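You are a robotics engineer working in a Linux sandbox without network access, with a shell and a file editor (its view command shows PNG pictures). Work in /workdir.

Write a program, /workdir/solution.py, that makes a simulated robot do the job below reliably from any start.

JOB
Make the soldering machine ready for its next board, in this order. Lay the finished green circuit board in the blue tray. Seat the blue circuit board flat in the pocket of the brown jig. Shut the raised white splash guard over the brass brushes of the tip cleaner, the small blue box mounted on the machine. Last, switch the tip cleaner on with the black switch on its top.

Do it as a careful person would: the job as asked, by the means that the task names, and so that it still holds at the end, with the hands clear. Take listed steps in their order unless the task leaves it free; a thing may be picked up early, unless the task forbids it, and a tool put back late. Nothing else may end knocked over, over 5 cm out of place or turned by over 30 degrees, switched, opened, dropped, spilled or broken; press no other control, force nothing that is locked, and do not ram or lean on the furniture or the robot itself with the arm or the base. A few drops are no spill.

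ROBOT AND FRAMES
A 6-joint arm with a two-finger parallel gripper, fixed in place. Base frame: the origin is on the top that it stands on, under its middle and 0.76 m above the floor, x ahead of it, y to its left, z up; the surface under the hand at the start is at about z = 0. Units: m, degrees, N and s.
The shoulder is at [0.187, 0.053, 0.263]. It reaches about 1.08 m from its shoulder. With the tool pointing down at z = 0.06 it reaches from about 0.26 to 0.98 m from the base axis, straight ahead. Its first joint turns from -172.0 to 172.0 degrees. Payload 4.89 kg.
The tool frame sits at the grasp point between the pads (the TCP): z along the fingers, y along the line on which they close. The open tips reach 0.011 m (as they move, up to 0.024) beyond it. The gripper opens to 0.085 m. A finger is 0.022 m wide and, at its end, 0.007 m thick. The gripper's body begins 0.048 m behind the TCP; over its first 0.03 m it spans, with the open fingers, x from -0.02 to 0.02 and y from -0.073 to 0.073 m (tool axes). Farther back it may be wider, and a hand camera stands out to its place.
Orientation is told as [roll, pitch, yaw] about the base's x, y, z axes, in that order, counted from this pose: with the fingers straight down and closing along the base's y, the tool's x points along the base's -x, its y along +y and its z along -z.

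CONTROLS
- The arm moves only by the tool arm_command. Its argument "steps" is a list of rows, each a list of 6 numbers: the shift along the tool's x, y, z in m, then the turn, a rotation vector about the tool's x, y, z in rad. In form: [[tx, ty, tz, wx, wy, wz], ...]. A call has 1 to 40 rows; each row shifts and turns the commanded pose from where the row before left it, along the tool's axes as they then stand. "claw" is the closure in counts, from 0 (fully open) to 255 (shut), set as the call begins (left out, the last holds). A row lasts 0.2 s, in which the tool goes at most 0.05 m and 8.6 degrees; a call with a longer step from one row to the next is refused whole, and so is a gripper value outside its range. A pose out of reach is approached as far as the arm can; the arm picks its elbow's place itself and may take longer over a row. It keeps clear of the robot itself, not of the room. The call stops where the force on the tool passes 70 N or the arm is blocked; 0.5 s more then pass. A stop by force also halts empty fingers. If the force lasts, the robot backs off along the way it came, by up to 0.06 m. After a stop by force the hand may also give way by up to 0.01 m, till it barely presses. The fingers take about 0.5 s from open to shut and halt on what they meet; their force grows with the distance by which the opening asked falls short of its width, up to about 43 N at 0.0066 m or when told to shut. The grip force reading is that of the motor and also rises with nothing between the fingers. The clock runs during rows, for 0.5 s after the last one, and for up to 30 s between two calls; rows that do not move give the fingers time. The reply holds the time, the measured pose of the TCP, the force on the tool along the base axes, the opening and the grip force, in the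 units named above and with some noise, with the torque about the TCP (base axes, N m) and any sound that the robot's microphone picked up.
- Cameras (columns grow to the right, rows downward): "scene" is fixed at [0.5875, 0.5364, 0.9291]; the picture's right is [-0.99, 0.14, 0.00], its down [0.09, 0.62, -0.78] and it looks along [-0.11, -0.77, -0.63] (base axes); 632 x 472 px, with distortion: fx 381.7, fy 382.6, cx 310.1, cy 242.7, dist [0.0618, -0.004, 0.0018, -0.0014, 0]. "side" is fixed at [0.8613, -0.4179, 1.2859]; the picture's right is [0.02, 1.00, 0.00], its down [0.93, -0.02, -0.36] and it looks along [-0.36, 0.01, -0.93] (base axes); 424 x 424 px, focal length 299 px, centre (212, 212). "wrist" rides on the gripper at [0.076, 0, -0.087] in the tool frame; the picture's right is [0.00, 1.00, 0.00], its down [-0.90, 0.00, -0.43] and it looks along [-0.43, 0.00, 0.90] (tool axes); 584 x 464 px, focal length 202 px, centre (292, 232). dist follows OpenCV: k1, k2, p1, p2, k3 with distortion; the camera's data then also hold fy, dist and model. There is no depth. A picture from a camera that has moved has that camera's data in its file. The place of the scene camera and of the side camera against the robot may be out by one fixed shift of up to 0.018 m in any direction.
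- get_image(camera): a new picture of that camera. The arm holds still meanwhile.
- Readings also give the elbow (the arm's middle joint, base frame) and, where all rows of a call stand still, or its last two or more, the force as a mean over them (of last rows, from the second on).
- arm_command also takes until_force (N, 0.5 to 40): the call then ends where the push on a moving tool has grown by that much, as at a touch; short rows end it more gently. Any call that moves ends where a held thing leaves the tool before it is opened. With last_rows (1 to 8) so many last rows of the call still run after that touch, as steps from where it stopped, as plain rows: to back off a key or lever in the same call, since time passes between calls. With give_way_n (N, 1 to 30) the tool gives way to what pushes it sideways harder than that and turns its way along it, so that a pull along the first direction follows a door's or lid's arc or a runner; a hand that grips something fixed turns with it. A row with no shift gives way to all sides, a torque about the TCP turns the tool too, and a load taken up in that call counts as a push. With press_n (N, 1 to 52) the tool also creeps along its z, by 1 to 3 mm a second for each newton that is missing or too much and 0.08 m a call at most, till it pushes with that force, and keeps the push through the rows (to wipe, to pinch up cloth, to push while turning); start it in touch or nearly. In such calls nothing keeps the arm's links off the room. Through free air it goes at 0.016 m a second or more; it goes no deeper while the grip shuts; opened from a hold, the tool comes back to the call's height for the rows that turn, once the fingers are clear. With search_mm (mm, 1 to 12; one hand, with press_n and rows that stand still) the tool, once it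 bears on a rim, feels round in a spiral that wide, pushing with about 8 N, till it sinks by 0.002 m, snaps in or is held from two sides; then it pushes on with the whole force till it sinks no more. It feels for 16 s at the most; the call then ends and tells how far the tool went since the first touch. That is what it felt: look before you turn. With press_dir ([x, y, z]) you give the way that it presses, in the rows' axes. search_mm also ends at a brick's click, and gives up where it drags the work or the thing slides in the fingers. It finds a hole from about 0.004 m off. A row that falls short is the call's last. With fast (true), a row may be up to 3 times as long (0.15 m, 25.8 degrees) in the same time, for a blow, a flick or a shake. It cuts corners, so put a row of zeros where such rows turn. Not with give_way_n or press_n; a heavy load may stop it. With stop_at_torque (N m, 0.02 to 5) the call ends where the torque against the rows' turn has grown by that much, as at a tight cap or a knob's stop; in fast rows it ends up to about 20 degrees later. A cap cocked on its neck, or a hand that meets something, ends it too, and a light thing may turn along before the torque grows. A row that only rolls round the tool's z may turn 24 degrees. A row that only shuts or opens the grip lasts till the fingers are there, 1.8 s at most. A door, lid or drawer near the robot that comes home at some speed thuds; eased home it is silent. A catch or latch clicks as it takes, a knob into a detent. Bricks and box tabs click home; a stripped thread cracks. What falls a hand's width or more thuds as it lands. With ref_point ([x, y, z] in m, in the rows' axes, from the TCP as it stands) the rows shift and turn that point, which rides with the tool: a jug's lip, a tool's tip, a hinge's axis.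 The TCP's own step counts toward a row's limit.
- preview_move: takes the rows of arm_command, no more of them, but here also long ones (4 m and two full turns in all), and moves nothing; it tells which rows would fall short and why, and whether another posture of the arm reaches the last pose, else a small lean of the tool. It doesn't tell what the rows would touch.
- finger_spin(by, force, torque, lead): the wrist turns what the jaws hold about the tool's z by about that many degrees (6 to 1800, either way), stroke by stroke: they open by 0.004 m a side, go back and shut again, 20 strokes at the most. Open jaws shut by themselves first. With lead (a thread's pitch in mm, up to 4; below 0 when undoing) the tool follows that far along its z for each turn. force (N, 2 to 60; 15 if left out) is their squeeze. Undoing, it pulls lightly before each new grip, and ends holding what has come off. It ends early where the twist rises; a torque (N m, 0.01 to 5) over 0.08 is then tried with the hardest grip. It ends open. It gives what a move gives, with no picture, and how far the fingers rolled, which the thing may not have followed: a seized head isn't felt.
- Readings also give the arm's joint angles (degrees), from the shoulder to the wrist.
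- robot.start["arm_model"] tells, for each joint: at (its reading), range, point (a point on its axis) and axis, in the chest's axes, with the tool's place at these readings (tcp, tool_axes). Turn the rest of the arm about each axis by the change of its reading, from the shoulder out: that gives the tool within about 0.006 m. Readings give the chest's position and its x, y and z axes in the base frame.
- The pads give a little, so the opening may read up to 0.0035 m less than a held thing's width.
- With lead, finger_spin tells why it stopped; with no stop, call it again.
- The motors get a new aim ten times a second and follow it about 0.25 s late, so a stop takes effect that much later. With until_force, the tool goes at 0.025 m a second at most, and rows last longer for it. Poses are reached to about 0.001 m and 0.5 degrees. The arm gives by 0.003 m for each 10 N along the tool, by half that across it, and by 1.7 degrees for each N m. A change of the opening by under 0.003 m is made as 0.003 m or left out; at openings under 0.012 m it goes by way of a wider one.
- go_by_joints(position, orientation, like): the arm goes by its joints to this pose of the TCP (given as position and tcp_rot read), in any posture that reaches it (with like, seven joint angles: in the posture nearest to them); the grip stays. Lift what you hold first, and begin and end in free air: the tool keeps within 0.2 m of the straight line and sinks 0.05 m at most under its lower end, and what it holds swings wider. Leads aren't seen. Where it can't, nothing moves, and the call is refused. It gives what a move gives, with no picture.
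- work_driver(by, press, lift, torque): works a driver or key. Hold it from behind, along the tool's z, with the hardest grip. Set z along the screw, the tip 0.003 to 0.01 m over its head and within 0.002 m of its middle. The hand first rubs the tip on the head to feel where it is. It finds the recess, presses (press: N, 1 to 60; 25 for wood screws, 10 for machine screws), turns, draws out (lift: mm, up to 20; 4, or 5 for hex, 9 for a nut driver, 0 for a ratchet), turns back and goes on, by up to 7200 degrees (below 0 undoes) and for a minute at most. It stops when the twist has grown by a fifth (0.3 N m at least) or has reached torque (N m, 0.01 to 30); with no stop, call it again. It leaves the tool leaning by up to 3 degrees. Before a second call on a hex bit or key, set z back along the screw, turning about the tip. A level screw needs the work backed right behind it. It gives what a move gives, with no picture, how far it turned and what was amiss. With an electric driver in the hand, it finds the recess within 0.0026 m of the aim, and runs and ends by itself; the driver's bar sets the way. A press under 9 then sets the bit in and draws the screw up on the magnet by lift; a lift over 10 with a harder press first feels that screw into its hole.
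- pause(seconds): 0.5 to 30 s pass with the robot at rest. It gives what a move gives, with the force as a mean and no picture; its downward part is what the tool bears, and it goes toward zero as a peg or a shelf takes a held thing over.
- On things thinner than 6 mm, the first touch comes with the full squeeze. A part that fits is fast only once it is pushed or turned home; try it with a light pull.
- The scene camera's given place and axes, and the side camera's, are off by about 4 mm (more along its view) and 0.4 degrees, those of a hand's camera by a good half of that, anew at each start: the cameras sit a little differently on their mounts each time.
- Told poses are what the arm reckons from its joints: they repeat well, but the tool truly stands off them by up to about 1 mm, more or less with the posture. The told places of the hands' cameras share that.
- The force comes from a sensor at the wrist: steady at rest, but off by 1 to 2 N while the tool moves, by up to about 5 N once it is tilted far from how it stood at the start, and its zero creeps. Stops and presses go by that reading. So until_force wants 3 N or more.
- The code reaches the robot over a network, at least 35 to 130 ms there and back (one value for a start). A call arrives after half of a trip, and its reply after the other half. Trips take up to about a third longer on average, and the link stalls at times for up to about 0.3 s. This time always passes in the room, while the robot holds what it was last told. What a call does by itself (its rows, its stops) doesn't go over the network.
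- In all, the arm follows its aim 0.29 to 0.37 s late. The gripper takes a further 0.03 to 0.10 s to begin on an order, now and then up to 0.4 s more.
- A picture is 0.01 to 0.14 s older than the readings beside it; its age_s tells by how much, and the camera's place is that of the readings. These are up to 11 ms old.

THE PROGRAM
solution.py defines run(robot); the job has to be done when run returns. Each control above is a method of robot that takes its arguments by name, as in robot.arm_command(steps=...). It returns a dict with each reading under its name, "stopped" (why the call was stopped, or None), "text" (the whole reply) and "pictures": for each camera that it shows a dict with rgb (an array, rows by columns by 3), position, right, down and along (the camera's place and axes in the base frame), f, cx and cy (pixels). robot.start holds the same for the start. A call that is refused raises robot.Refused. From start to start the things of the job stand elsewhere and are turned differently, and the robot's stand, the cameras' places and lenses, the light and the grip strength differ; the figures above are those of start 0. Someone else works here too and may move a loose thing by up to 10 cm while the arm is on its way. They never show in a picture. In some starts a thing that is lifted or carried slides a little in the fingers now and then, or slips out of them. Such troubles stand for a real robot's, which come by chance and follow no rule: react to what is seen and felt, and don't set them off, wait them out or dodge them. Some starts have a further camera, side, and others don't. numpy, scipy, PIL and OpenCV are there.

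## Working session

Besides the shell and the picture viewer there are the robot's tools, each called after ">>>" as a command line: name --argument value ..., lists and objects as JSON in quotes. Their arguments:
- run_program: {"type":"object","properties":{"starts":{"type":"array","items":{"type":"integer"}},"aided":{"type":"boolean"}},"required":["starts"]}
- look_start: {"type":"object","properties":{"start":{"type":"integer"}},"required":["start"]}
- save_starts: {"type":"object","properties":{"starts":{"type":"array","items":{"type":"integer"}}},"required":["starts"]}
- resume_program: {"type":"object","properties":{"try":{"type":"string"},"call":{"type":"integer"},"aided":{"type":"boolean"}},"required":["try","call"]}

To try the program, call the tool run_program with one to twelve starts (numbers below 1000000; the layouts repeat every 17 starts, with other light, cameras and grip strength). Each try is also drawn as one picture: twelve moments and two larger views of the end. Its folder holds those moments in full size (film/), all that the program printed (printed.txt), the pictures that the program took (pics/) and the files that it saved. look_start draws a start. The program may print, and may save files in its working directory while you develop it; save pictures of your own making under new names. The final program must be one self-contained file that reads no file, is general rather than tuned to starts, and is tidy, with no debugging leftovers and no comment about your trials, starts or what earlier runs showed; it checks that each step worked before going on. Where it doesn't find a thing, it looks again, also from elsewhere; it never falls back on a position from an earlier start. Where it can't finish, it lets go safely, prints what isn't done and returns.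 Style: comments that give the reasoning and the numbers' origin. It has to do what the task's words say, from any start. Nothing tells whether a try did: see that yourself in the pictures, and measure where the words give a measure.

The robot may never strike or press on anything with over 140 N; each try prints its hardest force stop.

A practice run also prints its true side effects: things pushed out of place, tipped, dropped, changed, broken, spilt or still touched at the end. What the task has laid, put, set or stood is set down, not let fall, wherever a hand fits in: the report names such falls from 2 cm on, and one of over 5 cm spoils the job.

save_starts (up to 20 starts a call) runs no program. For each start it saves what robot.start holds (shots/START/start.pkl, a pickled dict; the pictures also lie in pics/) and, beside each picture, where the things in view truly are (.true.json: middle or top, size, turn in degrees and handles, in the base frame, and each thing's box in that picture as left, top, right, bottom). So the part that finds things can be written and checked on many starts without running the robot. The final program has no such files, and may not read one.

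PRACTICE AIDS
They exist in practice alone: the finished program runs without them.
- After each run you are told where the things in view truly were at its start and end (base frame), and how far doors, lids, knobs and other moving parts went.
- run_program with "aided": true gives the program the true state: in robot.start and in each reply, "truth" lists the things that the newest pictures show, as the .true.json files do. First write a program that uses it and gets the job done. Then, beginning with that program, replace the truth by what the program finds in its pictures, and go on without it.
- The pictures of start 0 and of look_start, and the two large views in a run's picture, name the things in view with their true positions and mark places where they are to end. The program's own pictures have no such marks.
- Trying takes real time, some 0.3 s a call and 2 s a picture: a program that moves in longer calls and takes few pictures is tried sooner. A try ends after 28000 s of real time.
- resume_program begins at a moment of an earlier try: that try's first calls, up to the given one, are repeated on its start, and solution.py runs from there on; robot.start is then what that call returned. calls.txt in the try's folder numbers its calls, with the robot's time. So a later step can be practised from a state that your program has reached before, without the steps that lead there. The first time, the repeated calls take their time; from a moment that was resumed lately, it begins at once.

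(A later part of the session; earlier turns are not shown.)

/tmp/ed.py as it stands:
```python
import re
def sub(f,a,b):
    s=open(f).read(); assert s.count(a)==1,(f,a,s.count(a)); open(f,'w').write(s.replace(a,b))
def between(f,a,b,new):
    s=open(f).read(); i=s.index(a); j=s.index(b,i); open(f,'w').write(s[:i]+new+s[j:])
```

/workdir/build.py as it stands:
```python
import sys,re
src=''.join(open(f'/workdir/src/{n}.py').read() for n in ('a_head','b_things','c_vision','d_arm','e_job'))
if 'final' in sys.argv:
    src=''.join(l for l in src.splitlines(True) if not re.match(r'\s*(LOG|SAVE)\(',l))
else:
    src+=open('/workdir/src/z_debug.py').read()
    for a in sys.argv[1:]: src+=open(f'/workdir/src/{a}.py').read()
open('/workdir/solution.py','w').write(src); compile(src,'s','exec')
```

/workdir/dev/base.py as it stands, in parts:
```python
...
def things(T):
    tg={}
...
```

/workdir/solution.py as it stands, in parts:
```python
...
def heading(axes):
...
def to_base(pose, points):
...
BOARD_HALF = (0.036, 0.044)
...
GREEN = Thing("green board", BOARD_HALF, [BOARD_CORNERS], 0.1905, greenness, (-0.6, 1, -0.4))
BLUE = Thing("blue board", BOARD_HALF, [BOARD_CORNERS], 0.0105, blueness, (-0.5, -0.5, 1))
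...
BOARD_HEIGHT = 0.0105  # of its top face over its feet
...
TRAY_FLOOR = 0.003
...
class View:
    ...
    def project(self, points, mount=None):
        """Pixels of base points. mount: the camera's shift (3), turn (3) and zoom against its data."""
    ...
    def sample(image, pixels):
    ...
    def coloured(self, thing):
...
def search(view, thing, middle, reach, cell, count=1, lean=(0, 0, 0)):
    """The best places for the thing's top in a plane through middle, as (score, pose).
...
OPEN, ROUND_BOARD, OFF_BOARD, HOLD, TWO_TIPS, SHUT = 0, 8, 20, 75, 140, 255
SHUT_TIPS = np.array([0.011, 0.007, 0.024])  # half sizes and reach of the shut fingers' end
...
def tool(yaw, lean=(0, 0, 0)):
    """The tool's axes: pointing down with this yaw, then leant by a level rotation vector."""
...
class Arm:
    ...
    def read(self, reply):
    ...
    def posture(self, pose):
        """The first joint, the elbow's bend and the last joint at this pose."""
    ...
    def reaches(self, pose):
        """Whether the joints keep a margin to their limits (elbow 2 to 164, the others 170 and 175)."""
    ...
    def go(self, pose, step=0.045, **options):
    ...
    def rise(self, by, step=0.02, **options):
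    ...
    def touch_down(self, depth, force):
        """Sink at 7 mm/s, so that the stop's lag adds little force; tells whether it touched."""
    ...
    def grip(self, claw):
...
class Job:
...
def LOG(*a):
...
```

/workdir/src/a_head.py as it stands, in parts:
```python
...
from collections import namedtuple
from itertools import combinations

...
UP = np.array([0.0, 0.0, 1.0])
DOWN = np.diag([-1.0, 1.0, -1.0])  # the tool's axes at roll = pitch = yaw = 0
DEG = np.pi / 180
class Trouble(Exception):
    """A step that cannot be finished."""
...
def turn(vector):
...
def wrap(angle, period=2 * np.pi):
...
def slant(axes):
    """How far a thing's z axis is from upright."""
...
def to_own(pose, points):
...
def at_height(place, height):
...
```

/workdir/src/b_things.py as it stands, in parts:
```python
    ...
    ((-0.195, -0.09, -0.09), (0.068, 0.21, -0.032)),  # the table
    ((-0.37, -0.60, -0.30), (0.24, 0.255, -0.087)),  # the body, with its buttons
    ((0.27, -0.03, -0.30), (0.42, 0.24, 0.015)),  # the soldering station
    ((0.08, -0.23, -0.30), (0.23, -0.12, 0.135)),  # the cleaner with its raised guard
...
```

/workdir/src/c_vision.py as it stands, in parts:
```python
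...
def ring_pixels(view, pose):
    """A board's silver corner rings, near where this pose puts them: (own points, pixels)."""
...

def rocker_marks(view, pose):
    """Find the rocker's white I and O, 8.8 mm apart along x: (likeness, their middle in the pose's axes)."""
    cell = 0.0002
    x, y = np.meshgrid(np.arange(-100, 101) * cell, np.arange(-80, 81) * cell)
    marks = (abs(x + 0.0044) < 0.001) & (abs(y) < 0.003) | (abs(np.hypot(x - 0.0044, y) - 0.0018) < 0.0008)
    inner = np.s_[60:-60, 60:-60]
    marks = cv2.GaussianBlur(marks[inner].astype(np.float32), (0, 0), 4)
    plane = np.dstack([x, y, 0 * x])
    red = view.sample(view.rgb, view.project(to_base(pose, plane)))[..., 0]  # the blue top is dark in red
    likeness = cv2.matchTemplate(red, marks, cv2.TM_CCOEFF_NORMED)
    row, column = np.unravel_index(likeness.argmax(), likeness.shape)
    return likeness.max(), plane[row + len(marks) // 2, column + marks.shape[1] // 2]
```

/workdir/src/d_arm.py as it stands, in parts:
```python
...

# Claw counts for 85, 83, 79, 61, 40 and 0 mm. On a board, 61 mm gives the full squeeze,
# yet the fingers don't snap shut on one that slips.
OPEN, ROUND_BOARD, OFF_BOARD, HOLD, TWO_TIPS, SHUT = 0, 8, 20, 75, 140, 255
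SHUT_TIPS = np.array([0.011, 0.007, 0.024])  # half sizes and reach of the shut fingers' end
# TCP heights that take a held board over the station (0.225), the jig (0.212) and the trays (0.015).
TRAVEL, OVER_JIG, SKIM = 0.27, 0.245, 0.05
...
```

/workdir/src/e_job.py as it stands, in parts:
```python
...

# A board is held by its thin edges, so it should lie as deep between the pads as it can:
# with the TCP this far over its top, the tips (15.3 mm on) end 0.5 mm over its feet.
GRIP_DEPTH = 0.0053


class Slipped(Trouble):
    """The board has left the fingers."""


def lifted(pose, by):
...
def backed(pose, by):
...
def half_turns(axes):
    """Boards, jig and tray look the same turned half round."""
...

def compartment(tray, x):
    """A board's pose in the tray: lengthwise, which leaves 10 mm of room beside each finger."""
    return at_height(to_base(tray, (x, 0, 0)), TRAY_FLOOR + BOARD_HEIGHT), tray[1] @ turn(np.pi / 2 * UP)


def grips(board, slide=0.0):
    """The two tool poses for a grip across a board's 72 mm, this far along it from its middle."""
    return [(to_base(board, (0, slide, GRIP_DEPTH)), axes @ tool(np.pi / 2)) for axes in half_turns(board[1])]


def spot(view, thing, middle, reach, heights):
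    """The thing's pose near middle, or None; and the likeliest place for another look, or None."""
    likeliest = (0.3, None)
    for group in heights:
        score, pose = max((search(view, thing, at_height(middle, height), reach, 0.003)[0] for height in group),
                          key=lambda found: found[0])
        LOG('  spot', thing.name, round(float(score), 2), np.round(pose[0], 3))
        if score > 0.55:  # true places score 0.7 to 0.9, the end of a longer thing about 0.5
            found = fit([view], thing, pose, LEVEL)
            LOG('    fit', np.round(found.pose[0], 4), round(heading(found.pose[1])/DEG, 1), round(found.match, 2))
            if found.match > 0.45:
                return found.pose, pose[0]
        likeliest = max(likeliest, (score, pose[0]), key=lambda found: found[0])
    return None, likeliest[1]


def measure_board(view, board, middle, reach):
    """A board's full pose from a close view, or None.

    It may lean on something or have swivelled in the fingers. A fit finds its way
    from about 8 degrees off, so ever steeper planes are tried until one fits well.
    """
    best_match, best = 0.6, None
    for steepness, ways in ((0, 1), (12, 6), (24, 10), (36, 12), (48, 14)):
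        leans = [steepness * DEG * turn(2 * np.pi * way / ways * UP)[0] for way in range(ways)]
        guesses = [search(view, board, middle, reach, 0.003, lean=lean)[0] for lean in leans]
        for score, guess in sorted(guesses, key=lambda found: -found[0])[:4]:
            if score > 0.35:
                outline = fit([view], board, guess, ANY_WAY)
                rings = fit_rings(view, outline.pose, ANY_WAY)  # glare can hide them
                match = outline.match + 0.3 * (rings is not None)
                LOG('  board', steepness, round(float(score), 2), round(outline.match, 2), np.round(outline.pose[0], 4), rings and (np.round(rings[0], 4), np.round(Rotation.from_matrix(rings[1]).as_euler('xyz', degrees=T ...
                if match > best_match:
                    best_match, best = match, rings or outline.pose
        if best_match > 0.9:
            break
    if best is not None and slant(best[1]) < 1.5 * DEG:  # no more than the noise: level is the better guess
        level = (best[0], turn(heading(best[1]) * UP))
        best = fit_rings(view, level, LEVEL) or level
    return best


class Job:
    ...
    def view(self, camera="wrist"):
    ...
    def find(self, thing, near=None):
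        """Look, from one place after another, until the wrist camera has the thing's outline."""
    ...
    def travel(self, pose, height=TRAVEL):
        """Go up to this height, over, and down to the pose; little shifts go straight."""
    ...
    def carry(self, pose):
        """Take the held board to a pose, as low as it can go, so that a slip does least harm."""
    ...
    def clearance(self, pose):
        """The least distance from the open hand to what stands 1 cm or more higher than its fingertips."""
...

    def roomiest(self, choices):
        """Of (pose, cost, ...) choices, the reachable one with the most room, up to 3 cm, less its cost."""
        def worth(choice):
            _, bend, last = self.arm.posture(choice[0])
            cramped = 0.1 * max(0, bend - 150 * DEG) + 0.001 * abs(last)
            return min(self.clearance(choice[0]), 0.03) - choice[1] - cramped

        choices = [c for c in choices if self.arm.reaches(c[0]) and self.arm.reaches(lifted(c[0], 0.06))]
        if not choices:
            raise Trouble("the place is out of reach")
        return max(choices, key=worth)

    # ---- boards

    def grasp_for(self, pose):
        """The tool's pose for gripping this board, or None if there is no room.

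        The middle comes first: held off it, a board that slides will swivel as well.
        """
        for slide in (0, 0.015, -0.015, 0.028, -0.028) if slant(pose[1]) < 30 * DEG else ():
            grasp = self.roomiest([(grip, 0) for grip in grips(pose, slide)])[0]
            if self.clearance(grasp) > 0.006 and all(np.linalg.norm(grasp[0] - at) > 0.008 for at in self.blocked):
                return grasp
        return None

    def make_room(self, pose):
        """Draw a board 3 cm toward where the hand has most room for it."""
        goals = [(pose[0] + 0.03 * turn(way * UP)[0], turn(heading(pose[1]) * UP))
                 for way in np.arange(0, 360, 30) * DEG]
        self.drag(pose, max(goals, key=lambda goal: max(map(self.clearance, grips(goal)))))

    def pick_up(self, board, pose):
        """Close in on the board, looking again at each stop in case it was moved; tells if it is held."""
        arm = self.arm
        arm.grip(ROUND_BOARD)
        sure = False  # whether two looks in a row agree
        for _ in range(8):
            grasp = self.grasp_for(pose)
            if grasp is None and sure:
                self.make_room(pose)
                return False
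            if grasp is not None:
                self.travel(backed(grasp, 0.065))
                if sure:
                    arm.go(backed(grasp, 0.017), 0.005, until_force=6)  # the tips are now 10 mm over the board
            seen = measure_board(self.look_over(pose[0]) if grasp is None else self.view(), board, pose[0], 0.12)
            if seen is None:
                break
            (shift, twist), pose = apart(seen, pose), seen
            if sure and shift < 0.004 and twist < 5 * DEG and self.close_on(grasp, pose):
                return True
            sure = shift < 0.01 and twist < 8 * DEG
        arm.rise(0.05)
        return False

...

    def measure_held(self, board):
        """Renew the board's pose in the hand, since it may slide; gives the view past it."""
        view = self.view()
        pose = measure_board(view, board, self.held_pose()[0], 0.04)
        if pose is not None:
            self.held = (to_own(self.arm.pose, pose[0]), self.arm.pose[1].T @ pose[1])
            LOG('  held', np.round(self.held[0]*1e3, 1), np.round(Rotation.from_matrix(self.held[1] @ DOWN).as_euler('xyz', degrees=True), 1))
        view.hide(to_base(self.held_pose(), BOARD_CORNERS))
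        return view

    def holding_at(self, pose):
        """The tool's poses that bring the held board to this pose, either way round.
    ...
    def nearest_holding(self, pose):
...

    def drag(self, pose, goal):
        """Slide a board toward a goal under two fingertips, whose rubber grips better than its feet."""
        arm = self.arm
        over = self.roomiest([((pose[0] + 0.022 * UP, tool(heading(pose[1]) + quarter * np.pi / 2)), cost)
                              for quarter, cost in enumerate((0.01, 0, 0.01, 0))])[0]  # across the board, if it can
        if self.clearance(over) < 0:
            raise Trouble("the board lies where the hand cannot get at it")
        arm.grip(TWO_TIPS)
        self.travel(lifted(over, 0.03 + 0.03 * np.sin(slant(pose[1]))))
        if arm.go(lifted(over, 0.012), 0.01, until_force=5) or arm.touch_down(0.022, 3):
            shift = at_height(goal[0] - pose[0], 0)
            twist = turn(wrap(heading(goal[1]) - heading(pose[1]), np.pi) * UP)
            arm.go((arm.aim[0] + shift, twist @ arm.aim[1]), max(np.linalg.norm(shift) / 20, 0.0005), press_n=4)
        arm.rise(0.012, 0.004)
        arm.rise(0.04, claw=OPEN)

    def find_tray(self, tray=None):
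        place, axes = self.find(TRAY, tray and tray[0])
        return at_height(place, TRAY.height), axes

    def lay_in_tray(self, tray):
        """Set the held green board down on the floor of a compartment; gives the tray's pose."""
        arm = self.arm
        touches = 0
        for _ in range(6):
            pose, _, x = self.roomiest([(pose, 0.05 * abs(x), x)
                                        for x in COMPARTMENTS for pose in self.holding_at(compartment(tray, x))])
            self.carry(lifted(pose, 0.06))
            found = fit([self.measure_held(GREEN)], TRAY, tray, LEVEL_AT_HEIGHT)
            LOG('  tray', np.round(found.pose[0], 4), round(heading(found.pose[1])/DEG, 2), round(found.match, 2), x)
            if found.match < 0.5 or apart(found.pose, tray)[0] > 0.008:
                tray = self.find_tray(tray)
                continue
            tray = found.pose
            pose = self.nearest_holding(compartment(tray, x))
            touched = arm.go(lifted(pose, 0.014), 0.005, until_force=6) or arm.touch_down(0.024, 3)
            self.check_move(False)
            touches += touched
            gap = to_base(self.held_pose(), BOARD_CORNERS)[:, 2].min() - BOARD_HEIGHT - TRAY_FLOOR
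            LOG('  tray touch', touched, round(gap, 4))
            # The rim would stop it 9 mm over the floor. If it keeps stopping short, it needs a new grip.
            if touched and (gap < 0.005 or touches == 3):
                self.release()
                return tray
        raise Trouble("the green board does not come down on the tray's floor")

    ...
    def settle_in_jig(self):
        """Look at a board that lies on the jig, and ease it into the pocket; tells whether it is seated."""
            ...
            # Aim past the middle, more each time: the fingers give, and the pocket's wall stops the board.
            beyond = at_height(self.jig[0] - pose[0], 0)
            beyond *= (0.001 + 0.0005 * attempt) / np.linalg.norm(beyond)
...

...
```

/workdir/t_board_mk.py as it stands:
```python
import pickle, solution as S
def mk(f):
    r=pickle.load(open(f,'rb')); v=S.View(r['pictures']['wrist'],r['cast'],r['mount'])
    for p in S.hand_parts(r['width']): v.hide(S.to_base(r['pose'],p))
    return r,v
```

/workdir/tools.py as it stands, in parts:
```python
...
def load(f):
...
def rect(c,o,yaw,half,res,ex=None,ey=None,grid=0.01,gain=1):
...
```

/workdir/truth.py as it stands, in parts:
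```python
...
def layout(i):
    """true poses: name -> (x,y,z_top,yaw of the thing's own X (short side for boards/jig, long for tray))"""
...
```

```bash
cd /workdir && python - <<'EOF'
import sys; sys.path.insert(0,'/tmp')
from ed import *
between('src/c_vision.py',"# The same for the wrist camera's mount","Fit = named",'''# The wrist camera is off by some 3 mm, 0.3 degrees and 1 % of zoom. It is held to a third
# of that, because the many edge points of a view all share one error of the arm's pose.
MOUNT_PLAY = np.array([0.003] * 3 + [0.005] * 3 + [0.01]) / 3

''')
EOF
python build.py; cat > t_r.py <<'EOF'
import pickle,numpy as np,cv2
import solution as S
from tools import rect
S.LOG=lambda *a:None
class R: pass
for i in (9,4,11):
    r=R(); r.start=pickle.load(open(f'shots/{i}/start.pkl','rb')); j=S.Job(r); a=j.arm
    print(i,'hub',a.hub.round(3),[round(x,3) for x in (a.upper,a.fore,a.offset,a.link,a.hand)], r.start['arm_model']['range'])
for z in (0.016,0.06,0.08):
    print(z,[(x,round(a.posture((np.array([x,-0.044,z]),S.tool(0.7)))[1]/S.DEG)) for x in (0.24,0.26,0.28,0.3,0.316,0.34,0.36)])
r=pickle.load(open('runs/018_start28/p021.pkl','rb')); jig=r['jig']
ims=[rect(r['pictures']['wrist'],S.to_base(jig,(-0.07,0.25,z)),np.degrees(S.heading(jig[1])),0.15,0.0006,grid=0.025,gain=1.5) for z in (-0.2,-0.128)]
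r=pickle.load(open('runs/018_start27/p032.pkl','rb'))
ims.append(rect(r['pictures']['wrist'],(0.495,0.073,0.002),136,0.075,0.0003,grid=0.01,gain=1.5))
cv2.imwrite('v/a.png',np.hstack(ims))
EOF
python t_r.py
```

```text
9 hub [0.06  0.    0.263] [np.float64(0.425), np.float64(0.392), np.float64(0.134), np.float64(0.1), np.float64(0.242)] [[-170.0, 170.0], [-95.0, 112.0], [0.0, 0.0], [2.0, 164.0], [-66.0, 273.0], [-170.0, 170.0], [-175.0, 175.0]]
4 hub [ 0.06  -0.     0.263] [np.float64(0.425), np.float64(0.392), np.float64(0.134), np.float64(0.1), np.float64(0.242)] [[-170.0, 170.0], [-95.0, 112.0], [0.0, 0.0], [2.0, 164.0], [-66.0, 273.0], [-170.0, 170.0], [-175.0, 175.0]]
11 hub [0.06  0.    0.263] [np.float64(0.425), np.float64(0.392), np.float64(0.134), np.float64(0.1), np.float64(0.242)] [[-170.0, 170.0], [-95.0, 112.0], [0.0, 0.0], [2.0, 164.0], [-66.0, 273.0], [-170.0, 170.0], [-175.0, 175.0]]
0.016 [(0.24, 180), (0.26, 174), (0.28, 170), (0.3, 166), (0.316, 163), (0.34, 159), (0.36, 156)]
0.06 [(0.24, 175), (0.26, 172), (0.28, 168), (0.3, 165), (0.316, 163), (0.34, 159), (0.36, 156)]
0.08 [(0.24, 172), (0.26, 170), (0.28, 167), (0.3, 164), (0.316, 161), (0.34, 158), (0.36, 155)]
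```

View /workdir/v/a.png

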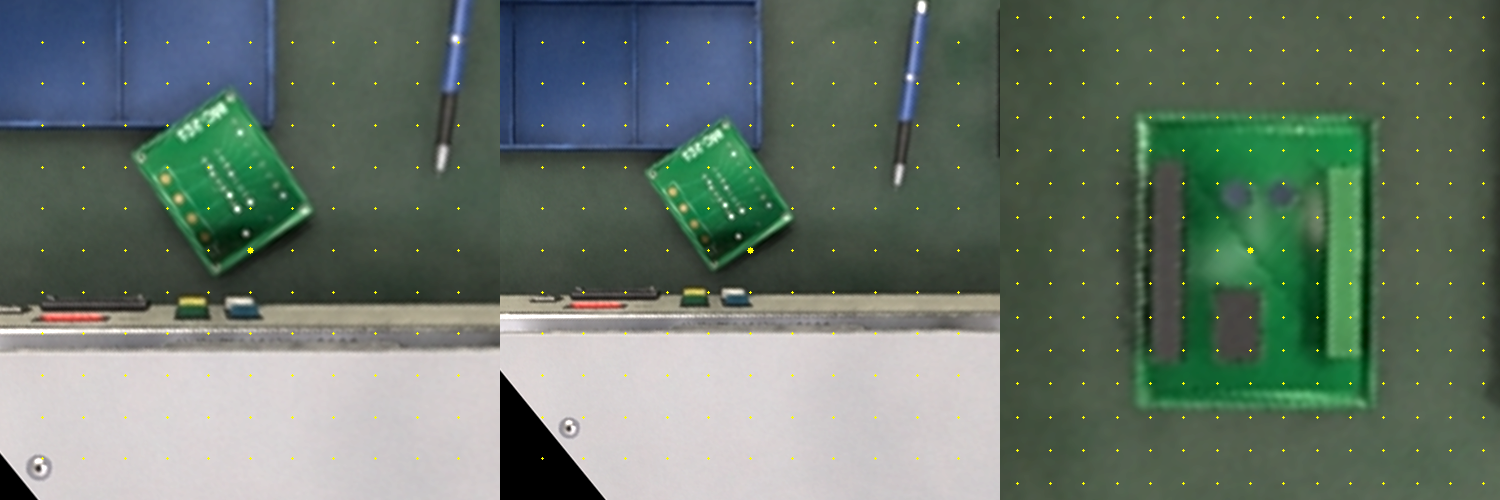

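```bash
cd /workdir && cat > /tmp/e6.py <<'EOF'
import sys; sys.path.insert(0,'/tmp')
from ed import *
import os; os.chdir('/workdir/src')
sub('b_things.py','''    ((-0.37, -0.60, -0.30), (0.24, 0.255, -0.087)),  # the body, with its buttons
''','''    ((-0.37, -0.60, -0.30), (0.24, 0.228, -0.087)),  # the body, with its buttons
    ((-0.345, 0.20, -0.30), (-0.29, 0.255, -0.12)),  # the emergency stop
''')
f='e_job.py'
between(f,'def grips(','def spot','''def grips(board, slide=0.0, tilt=0.0):
    """The two tool poses for a grip across a board's 72 mm, slid along it and tilted round the closing line."""
    reach = (FINGER_REACH - GRIP_DEPTH) - FINGER_REACH * np.cos(tilt) - SHUT_TIPS[0] * abs(np.sin(tilt))
    place, axes = to_base(board, (0, slide, -reach)), board[1] @ turn((tilt, 0, 0))
    return [(place, side @ tool(np.pi / 2)) for side in half_turns(axes)]


''')
between(f,'# A board is held by its thin','class Slipped','''# A board is held by its thin edges, so it should lie as deep between the pads as it can:
# the tips, 15.3 mm past the TCP at that opening, go to 0.5 mm over its feet.
FINGER_REACH, GRIP_DEPTH = 0.0153, 0.010


''')
sub(f,'''    reach = (FINGER_REACH - GRIP_DEPTH) - FINGER_REACH * np.cos(tilt) - SHUT_TIPS[0] * abs(np.sin(tilt))
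    place, axes = to_base(board, (0, slide, -reach)), board[1] @ turn((tilt, 0, 0))
''','''    height = FINGER_REACH * np.cos(tilt) + SHUT_TIPS[0] * abs(np.sin(tilt)) - GRIP_DEPTH
    place, axes = to_base(board, (0, slide, height)), board[1] @ turn((tilt, 0, 0))
''')
between(f,'    def roomiest','    # ---- boards','''    def room(self, pose):
        """The hand's clearance, up to 3 cm, less a little for a cramped arm and 1 m if it is out of reach."""
        _, bend, last = self.arm.posture(pose)
        reached = self.arm.reaches(pose) and self.arm.reaches(lifted(pose, 0.06))
        return min(self.clearance(pose), 0.03) - 0.03 * max(0, bend - 150 * DEG) - 0.0005 * abs(last) - (not reached)

    def roomiest(self, choices):
        """Of (pose, cost, ...) choices, the one with the most room less its cost."""
        best = max(choices, key=lambda choice: self.room(choice[0]) - choice[1])
        if self.room(best[0]) < 0:
            raise Trouble("there is no room for the hand")
        return best

''')
between(f,'    def grasp_for','    def pick_up','''    def grasp_for(self, pose):
        """The tool's pose for gripping this board, or None if there is no room.

        The middle comes first: held off it, a board that slides will swivel as well.
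        """
        for slide, tilt in product((0, 0.015, -0.015, 0.028, -0.028), np.array([0, 18, -18]) * DEG):
            grasp = max(grips(pose, slide, tilt), key=self.room)
            untried = all(np.linalg.norm(grasp[0] - place) > 0.008 for place in self.blocked)
            if self.room(grasp) > 0.004 and untried and slant(grasp[1] @ DOWN) < 35 * DEG:
                return grasp
        return None

    def make_room(self, pose):
        """Draw a board 4 cm toward where the hand has most room; leaning that way, it gets nearer to things."""
        def room_after(angle):
            return max(map(self.room, grips((pose[0] + 0.04 * turn(angle * UP)[:, 0], turn(heading(pose[1]) * UP)))))

        angle = max(np.arange(0, 360, 15) * DEG, key=room_after)
        way, side, _ = turn(angle * UP).T
        self.drag([((pose[0] + 0.01 * way, tool(angle + half, lean * side)), 0.02 * lean)
                   for half in (0, np.pi) for lean in np.array([0, 12, 24]) * DEG], 0.04 * way)

''')
between(f,'    def drag','    def find_tray','''    def drag(self, touches, shift, twist=0.0):
        """Slide a board under two fingertips, whose rubber grips better than its feet.

        touches: the choices of (place on the board with the tool's axes, cost).
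        """
        arm = self.arm
        touch = self.roomiest([(backed(pose, 0.022), cost) for pose, cost in touches])[0]  # the tips' reach
        arm.grip(TWO_TIPS)
        self.travel(lifted(touch, 0.04))
        if arm.go(lifted(touch, 0.012), 0.01, until_force=5) or arm.touch_down(0.024, 3):
            arm.go((arm.aim[0] + shift, turn(twist * UP) @ arm.aim[1]), max(np.linalg.norm(shift) / 20, 0.0005), press_n=4)
        arm.rise(0.012, 0.004)
        arm.rise(0.04, claw=OPEN)

''')
between(f,'            beyond = at_height','        return False\n\n    def blue_to_jig','''            shift = at_height(self.jig[0] - pose[0], 0)
            shift *= 1 + (0.001 + 0.0005 * attempt) / np.linalg.norm(shift)
            self.drag([((pose[0], tool(heading(pose[1]) + side * np.pi / 2)), 0) for side in (1, -1)],
                      shift, wrap(heading(self.jig[1]) - heading(pose[1]), np.pi))
''')
sub('a_head.py','import combinations','import combinations, product')
sub(f,'''                if match > best_match:
''','''                if match > best_match and outline.pose[0][2] > max(0, middle[2] - 0.04):
''')
sub(f,'''            if found.match > 0.45:
                return found.pose, pose[0]''','''            if found.match > 0.45 and found.pose[0][2] > max(0, pose[0][2] - 0.03):
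                return found.pose, pose[0]''')
EOF
python /tmp/e6.py; python build.py; cat > t_room.py <<'EOF'
import pickle,numpy as np
import solution as S
from truth import layout
S.LOG=lambda *a:None
class R: pass
for i in range(17):
    r=R(); r.start=pickle.load(open(f'shots/{i}/start.pkl','rb')); j=S.Job(r); L=layout(i)
    P=lambda k:(L[k][:3],S.turn(L[k][3]*S.UP))
    j.jig=(P('jig')[0],max(S.half_turns(P('jig')[1]),key=lambda a:a[:,1]@(j.arm.hub-P('jig')[0])))
    o=[]
    for k in ('green','blue'):
        p=P(k); p=(S.at_height(p[0],0.1905 if k=='green' else 0.0105),p[1]); g=j.grasp_for(p)
        o.append((round(j.room(g)*1e3),np.round(S.to_own(p,g[0])*1e3,1).tolist()[1:],round(S.slant(g[1]@S.DOWN)/S.DEG)))
    t=P('tray'); 
    print(i,o,'tray',[round(max(j.room(g) for g in S.grips(S.compartment(t,x)))*1e3) for x in S.COMPARTMENTS],'jig',[round(j.room(g)*1e3) for g in S.grips(S.lifted(j.jig,.028))],
       [round(j.room(S.backed((j.jig[0]+z*S.UP,g[1]),.022))*1e3) for g in S.grips(j.jig)[:1] for z in (-0.001,0.003)])
EOF
python t_room.py
```

```text
0 [(29, [0.0, 5.3], 0), (30, [0.0, 5.3], 0)] tray [26, 30, -980] jig [29, 30] [29, 29]
1 [(30, [0.0, 5.3], 0), (30, [0.0, 5.3], 0)] tray [-975, 30, -982] jig [29, 30] [29, 29]
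2 [(29, [0.0, 5.3], 0), (30, [0.0, 5.3], 0)] tray [-976, 30, -984] jig [29, 30] [29, 29]
3 [(30, [0.0, 5.3], 0), (29, [0.0, 5.3], 0)] tray [30, 30, -976] jig [29, 30] [29, 29]
4 [(30, [0.0, 5.3], 0), (30, [0.0, 5.3], 0)] tray [25, 29, -1026] jig [29, 30] [29, 29]
5 [(29, [0.0, 5.3], 0), (30, [0.0, 5.3], 0)] tray [26, 30, -980] jig [29, 30] [29, 29]
6 [(30, [0.0, 5.3], 0), (30, [0.0, 5.3], 0)] tray [30, 30, 30] jig [29, 30] [29, 29]
7 [(30, [0.0, 5.3], 0), (30, [0.0, 5.3], 0)] tray [-976, 30, -983] jig [29, 30] [29, 29]
8 [(21, [0.0, 5.3], 0), (30, [0.0, 5.3], 0)] tray [25, 29, -1033] jig [29, 30] [29, 29]
9 [(29, [0.0, 5.3], 0), (29, [0.0, 5.3], 0)] tray [-975, 30, -981] jig [29, 30] [29, 29]
10 [(15, [0.0, 5.3], 0), (30, [0.0, 5.3], 0)] tray [-975, 30, -983] jig [29, 30] [29, 29]
11 [(29, [0.0, 5.3], 0), (30, [0.0, 5.3], 0)] tray [-976, 29, -1050] jig [29, 30] [29, 29]
12 [(29, [0.0, 5.3], 0), (30, [0.0, 5.3], 0)] tray [30, 30, 30] jig [29, 30] [29, 29]
13 [(29, [0.0, 5.3], 0), (30, [0.0, 5.3], 0)] tray [26, 30, -981] jig [29, 30] [29, 29]
14 [(22, [0.0, 5.3], 0), (30, [0.0, 5.3], 0)] tray [30, 30, -976] jig [29, 30] [29, 29]
15 [(29, [0.0, 5.3], 0), (30, [0.0, 5.3], 0)] tray [-977, 30, -1008] jig [29, 30] [29, 29]
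16 [(15, [0.0, 5.3], 0), (30, [0.0, 5.3], 0)] tray [-975, 30, -982] jig [29, 30] [29, 29]
```

```bash
cd /workdir && cat > /tmp/e7.py <<'EOF'
import sys; sys.path.insert(0,'/tmp')
from ed import *
import os; os.chdir('/workdir/src')
f='e_job.py'
between(f,'def compartment','def grips','''def compartment(tray, x, tilt):
    """A board's pose in the tray: lengthwise, which leaves 10 mm of room beside each finger."""
    place = at_height(to_base(tray, (x, 0, 0)), TRAY_FLOOR + BOARD_HEIGHT + BOARD_HALF[1] * abs(np.sin(tilt)))
    return place, tray[1] @ turn(np.pi / 2 * UP) @ turn((tilt, 0, 0))


''')
sub(f,'''            pose, _, x = self.roomiest([(pose, 0.05 * abs(x), x)
                                        for x in COMPARTMENTS for pose in self.holding_at(compartment(tray, x))])
''','''            # Laid with one end first, it gets 7 cm nearer to the robot's foot than the upright hand does.
            pose, _, *slot = self.roomiest([(pose, 0.05 * abs(x) + 0.1 * abs(tilt), x, tilt)
                                            for x, tilt in product(COMPARTMENTS, TILTS)
                                            for pose in self.holding_at(compartment(tray, x, tilt))])
''')
sub(f,"round(found.match, 2), x)","round(found.match, 2), slot[0])")
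sub(f,'self.nearest_holding(compartment(tray, x))','self.nearest_holding(compartment(tray, *slot))')
sub(f,'np.array([0, 18, -18]) * DEG):','TILTS):')
sub(f,'''FINGER_REACH, GRIP_DEPTH = 0.0153, 0.010
''','''FINGER_REACH, GRIP_DEPTH = 0.0153, 0.010
TILTS = np.array([0, 18, -18]) * DEG  # of the hand round its closing line, where room is short
''')
EOF
python /tmp/e7.py; python build.py; cat > t_back.py <<'EOF'
import sys,re,glob,pickle,time,numpy as np,cv2
import solution as S
from t_board_mk import mk
S.LOG=lambda *a:None
def feat(v,b,mid):
    sc,g=max((S.search(v,b,mid+(0,0,dz),0.04,0.002)[0] for dz in (-0.01,0,0.01)),key=lambda f:f[0])
    x,y=np.meshgrid(np.arange(-32,33)*.001,np.arange(-22,23)*.001)
    px=v.project(S.to_base(g,np.dstack([x,y,0*x])))
    col=v.sample(v.coloured(b),px); li=v.sample(v.rgb,px).max(2); cl=v.sample(v.clear,px)
    dull=((col<.3)&(li<np.median(li)*1.0)&(cl>.99)).mean(0)
    k=np.convolve(dull,np.ones(4)/4,'valid')
    return round(float(sc),2),round(float(max(k[:12].max(),k[-12:].max())),2),g[0].round(3),round(S.heading(g[1])/S.DEG)
for n in (29,30,31,32,33):
    r,v=mk(f'runs/018_start27/p{n:03d}.pkl'); print('back',n,feat(v,S.GREEN,np.array([0.507,0.05,0.005]) if n==29 else np.array([0.494,0.074,0.005])), r['pose'][0][2])
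F=[]
for d in sorted(glob.glob('runs/01[67]_start*')):
    L=open(d+'/log.txt').read().split('\n'); col=None
    for i,l in enumerate(L):
        if l.startswith('  spot green'): col=S.GREEN
        if l.startswith('  spot blue board'): col=S.BLUE
        if l.startswith('  board') and L[i-1].startswith('  pic'):
            n=int(L[i-1].split()[1]); r,v=mk(f'{d}/p{n:03d}.pkl')
            if r['held'] is not None: continue
            nums=[float(x) for x in re.findall(r'-?\d+\.\d*(?:e[+-]\d+)?',l)]
            f=feat(v,col,np.array(nums[2:5])); F.append((f[1],f[0],d[5:],n,col.name))
F.sort(reverse=True); print(len(F),F[:6])
EOF
python t_back.py; grep -n -B1 -A3 DROP runs/018_start27/log.txt | cut -c1-140; grep -nE ' (5[89]|6[0-9])\.[0-9] s' runs/018_start27/calls.txt
```

```text
back 29 (0.78, 1.0, array([0.507, 0.05 , 0.005]), 133) 0.3201
back 30 (0.78, 1.0, array([0.494, 0.074, 0.015]), 137) 0.3194
back 31 (0.77, 1.0, array([0.494, 0.074, 0.015]), 137) 0.3193
back 32 (0.77, 1.0, array([0.492, 0.074, 0.015]), 137) 0.3204
back 33 (0.77, 1.0, array([0.494, 0.074, 0.015]), 137) 0.32
114 [(1.0, 0.53, '016_start14', 18, 'green board'), (0.23, 0.87, '017_start22', 27, 'blue board'), (0.23, 0.86, '016_start12', 30, 'blue board'), (0.22, 0.8, '017_start23', 18, 'green board'), (0.21, 0.84, '017_start16', 27, 'blue board'), (0.2, 0.88, '016_start12', 27, 'blue board')]
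43-   move [0.5159 0.0827 0.2451] [-0.3, 0.0, 40.1] err [-0.1 -0.7  0.1] [ 0.3 -0.1  0.2]  [0.4, -0.3, -0.1] 0.0789 ['heard: thud'] 60.4
44:DROP g [-0.042  0.275  0.033]
45-SLIPPED [-0.043  0.307  0.033]
46-   move [0.5158 0.0835 0.2748] [-0.2, 0.0, 40.1] err [-0.1  0.4 -0.3] [ 0.1 -0.   0.1]  [-0.3, -0.4, -0.3] 0.0789 [] 61.4
47-   grip 0 0.0853 0.1 []
45:45 59.3 s arm_command
46:46 60.4 s arm_command
47:47 61.4 s arm_command
48:48 62.9 s arm_command
49:49 64.5 s pause
50:50 67.9 s arm_command
51:51 69.0 s pause
52:52 69.1 s get_image
```

```bash
cd /workdir && cat > /tmp/e8.py <<'EOF'
import sys; sys.path.insert(0,'/tmp')
from ed import *
import os; os.chdir('/workdir/src')
sub('c_vision.py','''def rocker_marks''','''def on_its_back(view, board, pose):
    """Whether the board shows its underside: no rings, and the dark pin header along one long edge."""
    x, y = np.meshgrid(np.arange(-32, 33) * 0.001, np.arange(-22, 23) * 0.001)
    pixels = view.project(to_base(pose, np.dstack([x, y, 0 * x])))
    light = view.sample(view.rgb, pixels).max(2)
    dark = (view.sample(view.coloured(board), pixels) < 0.3) & (light < np.median(light))
    strips = np.convolve((dark & (view.sample(view.clear, pixels) > 0.99)).mean(0), np.ones(4) / 4, "valid")
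    LOG('    back?', round(max(strips[:12].max(), strips[-12:].max()), 2), len(ring_pixels(view, pose)[0]))
    return max(strips[:12].max(), strips[-12:].max()) > 0.75 and len(ring_pixels(view, pose)[0]) < 2


def rocker_marks''')
f='e_job.py'
sub(f,'''        if score > 0.55:  # true places score 0.7 to 0.9, the end of a longer thing about 0.5
''','''        if score > 0.55:  # true places score 0.7 to 0.9, the end of a longer thing about 0.5
            if thing in (GREEN, BLUE) and on_its_back(view, thing, pose):
                return (pose[0], pose[1] @ DOWN), pose[0]
''')
sub(f,'''        arm = self.arm
        arm.grip(ROUND_BOARD)
        sure = False''','''        arm = self.arm
        if pose[1][2, 2] < 0:
            self.turn_over(self.find(board, pose[0]))
            return False
        arm.grip(ROUND_BOARD)
        sure = False''')
sub(f,'''    def measure_held''','''    def turn_over(self, pose):
        """Take a board that lies on its back by its connectors, stand it on the table and let it lie down.

        The hand grips it leaning 30 degrees one way and stands it up leaning 68 the other way:
        8 past upright, so the board tips against the palm and sinks as that draws back.
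        """
        arm = self.arm
        if pose[1][2, 2] > 0:
            return
        pose = (pose[0], pose[1] @ DOWN)
        grasp = max((grip for tilt in (30, -30) for grip in grips(pose, 0, tilt * DEG) if grip[1][2, 0] < 0),
                    key=self.room)  # camera side down now, and so up later
        if self.room(grasp) < 0.004:
            self.make_room(pose)
            return
        arm.grip(OPEN)
        self.travel(lifted(grasp, 0.06))
        if arm.go(lifted(grasp, 0.015), 0.005, until_force=5) or arm.touch_down(0.04, 3):
            arm.rise(0.006)  # the tips lengthen by 5 mm as they close
            arm.grip(ON_CONNECTORS)
            arm.rise(0.04, 0.01)
        if 0.055 < arm.width < 0.076:
            stand = (to_base(self.jig, (-0.125, 0, 0.015)), tool(heading(self.jig[1]) + np.pi / 2, -68 * DEG * self.jig[1][:, 0]))
            self.travel(lifted(stand, 0.025), TRAVEL + BOARD_HALF[1])
            arm.rise(-0.045, 0.003, until_force=4)
            arm.grip(OPEN)
            arm.go(backed(arm.aim, 0.09), 0.003)
        arm.rise(0.06, claw=OPEN)

    def measure_held''')
between('d_arm.py','# Claw counts','SHUT_TIPS =','''# Claw counts for 85, 83, 79, 61, 50, 40 and 0 mm. On a board, 61 mm gives the full squeeze,
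# yet the fingers don't snap shut on one that slips.
OPEN, ROUND_BOARD, OFF_BOARD, HOLD, ON_CONNECTORS, TWO_TIPS, SHUT = 0, 8, 20, 75, 110, 140, 255
''')
EOF
python /tmp/e8.py; cat > src/x3.py <<'EOF'

# test patch: resume with the calibration of an earlier try
def _resume(self):
    self.mount = np.array(%s)
    self.jig = (np.array(%s), np.array(%s))
    self.casts = {k: np.array(v, np.float32) for k, v in %s.items()}
    self.arm.rise(0.03)
Job.survey = _resume
Job.blue_to_jig = Job.shut_guard = Job.switch_on = lambda self: None
EOF
cp src/x3.py src/x3.tpl; cat > mkres.py <<'EOF'
import sys,pickle,glob
R=[pickle.load(open(f,'rb')) for f in sorted(glob.glob(f'runs/{sys.argv[1]}/p*.pkl'))]
casts={list(r['pictures'])[0]:r['cast'].tolist() for r in R}; r=R[-1]
open('src/x3.py','w').write(open('src/x3.tpl').read()%(r['mount'].tolist(),r['jig'][0].tolist(),r['jig'][1].tolist(),casts))
EOF
python mkres.py 018_start27; python build.py x3; python - <<'EOF'
import solution as S, numpy as np
# camera side of the standing pose
jig=np.eye(3)
for s in (1,-1):
  t=S.tool(s*np.pi/2,-68*S.DEG*jig[:,0]); print(s,t.round(2).T.tolist())
EOF
```

```text
1 [[-0.0, -0.37, 0.93], [-1.0, 0.0, -0.0], [0.0, -0.93, -0.37]]
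-1 [[-0.0, 0.37, -0.93], [1.0, 0.0, -0.0], [0.0, -0.93, -0.37]]
```

>>> resume_program --try "018_start27" --call 49 --aided true

```text
start 27: the program ran to its end; ended at 211 s after 78 calls; force stops 0; side effects: none; picture: runs/019_start27/film.png
truly, at the start (base frame, m): circuit board middle [0.616, -0.054, 0.186], turned -54.0 degrees; blue board tray top [0.325, 0.1, 0.003], turned -135.0 degrees; circuit board middle [0.439, 0.506, 0.006], turned -67.0 degrees; jig pocket top [0.761, -0.104, 0.2], turned -135.0 degrees; splash guard middle [0.985, -0.188, 0.295], turned to 90.0 degrees (shut 0.0, open 105.0); tip cleaner switch middle [1.031, -0.118, 0.254], turned to -12.0 degrees (shut -12.0, open 12.0)
truly, at the end (base frame, m): circuit board middle [0.387, 0.162, 0.009], turned 135.0 degrees; blue board tray top [0.325, 0.1, 0.003], turned -135.0 degrees; circuit board middle [0.439, 0.506, 0.006], turned -67.0 degrees; jig pocket top [0.761, -0.104, 0.2], turned -135.0 degrees; splash guard middle [0.985, -0.188, 0.295], turned to 90.0 degrees (shut 0.0, open 105.0); tip cleaner switch middle [1.031, -0.118, 0.254], turned to -12.0 degrees (shut -12.0, open 12.0); blue in button middle [0.553, -0.005, 0.084], slid to -0.0 (shut 0.0, open 0.003); green cycle button middle [0.535, -0.023, 0.084], slid to -0.0 (shut 0.0, open 0.003); blue board tray middle [0.325, 0.1, 0.006], turned -135.0 degrees; white out button middle [0.552, -0.005, 0.052], slid to -0.0 (shut 0.0, open 0.003); yellow reset button middle [0.534, -0.024, 0.052], slid to -0.0 (shut 0.0, open 0.003); pen middle [0.544, 0.191, 0.005], turned -53.0 degrees
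truly, parts that move: splash guard turns from 0 (shut) to 105 (open) degrees: 90 at the start, 90 to 90 on the way, 90 at the end; tip cleaner switch turns from -12 (shut) to 12 (open) degrees: -12 at the start, -12 to -12 on the way, -12 at the end; sliding table slides from 0 (shut) to 380 (open) mm: 0 at the start, 0 to 0 on the way, 0 at the end; right brass roller brush turns from 0 (shut) to 360 (open) degrees: 0 at the start, 0 to 0 on the way, 0 at the end; left brass roller brush turns from 0 (shut) to 360 (open) degrees: 0 at the start, 0 to 0 on the way, 0 at the end; red emergency stop slides from 0 (shut) to 6 (open) mm: 0 at the start, 0 to 0 on the way, 0 at the end; blue in button slides from 0 (shut) to 3 (open) mm: -0 at the start, -0 to -0 on the way, -0 at the end; green cycle button slides from 0 (shut) to 3 (open) mm: -0 at the start, -0 to -0 on the way, -0 at the end
Done: measure the machine.
Done: lay the green board in the blue tray.
Done: seat the blue board in the jig.
Done: shut the splash guard.
Done: switch the tip cleaner on.
Done: take the hand away.
```

```bash
cd /workdir && grep -vE '  board (12|24|36|48)' runs/019_start27/log.txt | sed -E 's/err \[[^]]*\] \[[^]]*\]//; s/  */ /g; s/stopped in row [0-9]+: the force on the tool/STOP/' | cut -c1-140 | head -44
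```

```text
 move [0.5155 0.0835 0.3049] [-0.2, 0.0, 40.1] [0.0, 0.0, -0.6] 0.0853 [] 65.5
 pic 1 scene t=65.5
 pic 2 wrist t=66.8
 pic 3 side t=66.8
 move [0.3791 0.1712 0.3204] [0.1, 0.0, 111.2] [0.4, 0.3, -0.1] 0.0853 [] 71.1
 pic 4 wrist t=72.2
 spot blue tray 0.93 [0.327 0.099 0.012]
 fit [0.3269 0.0996 0.0141] 44.9 0.73
 pic 5 scene t=72.2
 pic 6 wrist t=73.6
 pic 7 side t=73.6
 move [0.549 0.1076 0.4203] [0.1, 0.0, 97.5] [0.2, -0.2, -0.1] 0.0853 [] 76.8
 pic 8 wrist t=77.9
 spot green board 0.35 [0.536 0.033 0.19 ]
 spot green board 0.76 [0.509 0.051 0.01 ]
 back? 1.0 0
 move [0.5038 0.0964 0.3196] [-0.2, -0.1, 96.5] [0.4, 0.0, 0.2] 0.0853 [] 80.7
 pic 9 wrist t=81.7
 spot green board 0.26 [0.518 0.024 0.19 ]
 spot green board 0.76 [0.506 0.048 0.01 ]
 back? 1.0 0
 grip 140 0.038 0.2 []
 move [0.4981 0.0553 0.0721] [0.0, 0.3, -44.9] [-0.2, 0.0, 0.6] 0.038 [] 90.6
 move [0.499 0.0552 0.0441] [0.1, 0.2, -44.9] [0.1, -0.1, 0.2] 0.038 [] 92.4
 move [0.499 0.0554 0.0261] [0.1, 0.2, -44.9] STOP changed by as much [-0.2, -0.2, 0.7] 0.038 [] 96.1
 move [0.471 0.0828 0.026 ] [0.1, 0.0, -44.9] [1.8, -2.1, 3.4] 0.038 [] 100.9
 move [0.4702 0.0833 0.0366] [0.1, 0.1, -44.9] [-0.1, 0.2, -0.6] 0.038 [] 102.4
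 move [0.4706 0.0835 0.0759] [0.1, 0.1, -44.9] [-0.3, 0.2, -0.4] 0.0853 [] 103.7
 move [0.5136 0.0074 0.3204] [0.1, -0.1, -83.5] [0.0, 0.2, -0.2] 0.0853 [] 107.3
 pic 10 wrist t=108.4
 spot green board 0.25 [0.506 0.063 0.19 ]
 spot green board 0.76 [0.482 0.078 0.01 ]
 back? 1.0 0
 move [0.49 0.0341 0.3196] [0.1, -0.1, -80.0] [0.2, -0.5, 0.2] 0.0853 [] 111.0
 pic 11 wrist t=112.0
 spot green board 0.25 [0.47 0.099 0.19 ]
 spot green board 0.76 [0.479 0.078 0.01 ]
 back? 1.0 0
 grip 0 0.0853 0.1 []
 move [0.4779 0.078 0.0792] [0.0, -29.5, 43.1] [-0.7, 1.0, 0.4] 0.0853 [] 120.0
 move [0.4782 0.0782 0.0345] [0.1, -30.2, 43.1] [-0.5, 0.9, 0.4] 0.0853 [] 122.5
 move [0.4791 0.0782 0.0148] [0.1, -30.2, 43.1] STOP changed by as much [-0.3, 0.8, 0.8] 0.0853 [] 126.2
 move [0.4788 0.0783 0.0202] [0.1, -30.2, 43.1] [-0.5, 1.0, -0.4] 0.0853 [] 127.1
 grip 110 0.0664 26.4 []
```

View /workdir/runs/019_start27/film.png

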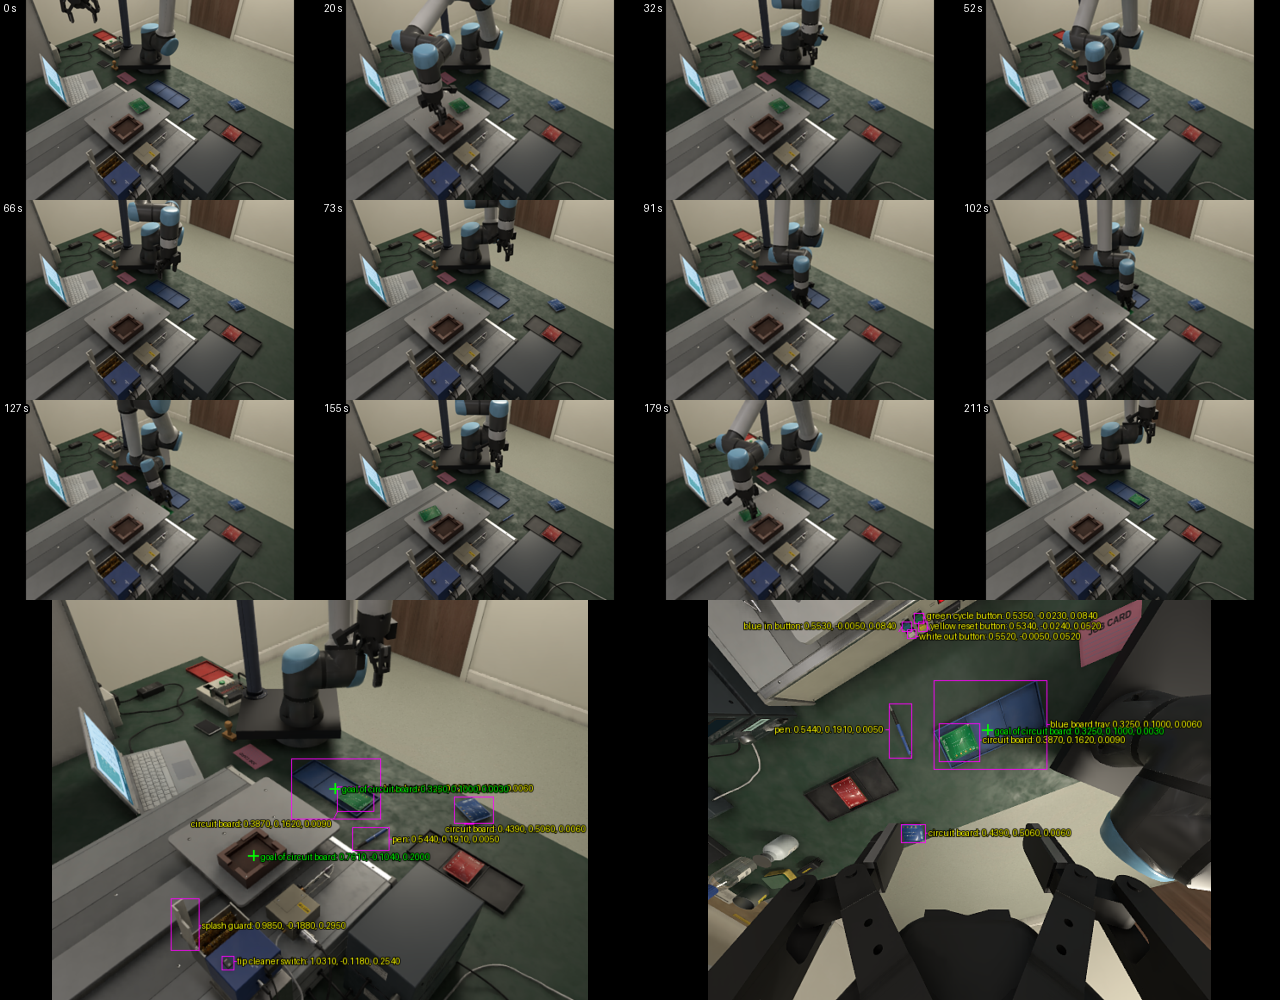

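```bash
cd /workdir && cat > /tmp/e9.py <<'EOF'
import sys; sys.path.insert(0,'/tmp')
from ed import *
import os; os.chdir('/workdir/src')
f='e_job.py'
between(f,'            # Laid with one end first','            self.carry(lifted(pose, 0.06))','''            # The middle one is best. Near the robot's foot, a tilt gives the reach: one end lands first.
            pose, _, *slot = self.roomiest([(pose, 0.3 * abs(x) + 0.04 * abs(tilt), x, tilt)
                                            for x, tilt in product(COMPARTMENTS, TILTS)
                                            for pose in self.holding_at(compartment(tray, x, tilt))])
''')
sub(f,'np.array([0, 18, -18]) * DEG','np.array([0, 6, -6, 12, -12, 18, -18]) * DEG')
sub(f,'0.03 * max(0, bend - 150 * DEG)','0.2 * max(0, bend - 154 * DEG)')
sub(f,"round(found.match, 2), slot[0])","round(found.match, 2), f'{slot[0]}/{slot[1]/DEG:.0f}/{arm.posture(arm.pose)[1]/DEG:.0f}')")
EOF
python /tmp/e9.py; python build.py; cat > t_room.py <<'EOF'
import pickle,numpy as np,time
import solution as S
from truth import layout
S.LOG=lambda *a:None
class R: pass
for i in range(17):
    r=R(); r.start=pickle.load(open(f'shots/{i}/start.pkl','rb')); j=S.Job(r); L=layout(i)
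    P=lambda k:(L[k][:3],S.turn(L[k][3]*S.UP))
    j.jig=(P('jig')[0],max(S.half_turns(P('jig')[1]),key=lambda a:a[:,1]@(j.arm.hub-P('jig')[0])))
    p=P('green'); p=(S.at_height(p[0],0.1905),p[1]); g=j.grasp_for(p); j.held=(S.to_own(g,p[0]),g[1].T@p[1]); tray=P('tray')
    t=time.time()
    pose,_,x,tilt=j.roomiest([(pose,0.3*abs(x)+0.04*abs(tilt),x,tilt) for x,tilt in S.product(S.COMPARTMENTS,S.TILTS) for pose in j.holding_at(S.compartment(tray,x,tilt))])
    print(i,x,round(tilt/S.DEG),np.round(np.array(j.arm.posture(pose))/S.DEG),round(j.clearance(pose),3),round(time.time()-t,2),end=' | ' if i%2==0 else '\n')
EOF
python t_room.py
```

```text
0 0.0 6 [-59. 153. -58.] 0.037 0.06 | 1 0.0 6 [ -5. 155. -50.] 0.08 0.06
2 0.0 12 [  1. 152. -43.] 0.073 0.05 | 3 0.0 0 [-12. 149. -57.] 0.073 0.06
4 0.0 6 [-74. 154. 106.] 0.048 0.06 | 5 0.0 6 [-59. 153. -59.] 0.037 0.06
6 0.0 0 [-45. 112.  -0.] 0.112 0.05 | 7 0.0 12 [-51. 152. -50.] 0.046 0.05
8 0.0 6 [-75. 155. 105.] 0.048 0.05 | 9 0.0 12 [-16. 153. -61.] 0.074 0.05
10 0.0 12 [  0. 151. -44.] 0.077 0.05 | 11 0.0 12 [-73. 154. 107.] 0.048 0.05
12 0.0 0 [-44. 109.   1.] 0.047 0.05 | 13 0.0 6 [ -7. 154. -52.] 0.092 0.05
14 0.0 0 [-11. 149. -56.] 0.074 0.06 | 15 0.0 12 [  7. 153. -37.] 0.045 0.05
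16 0.0 12 [-52. 151. -52.] 0.046 0.05 | 
```

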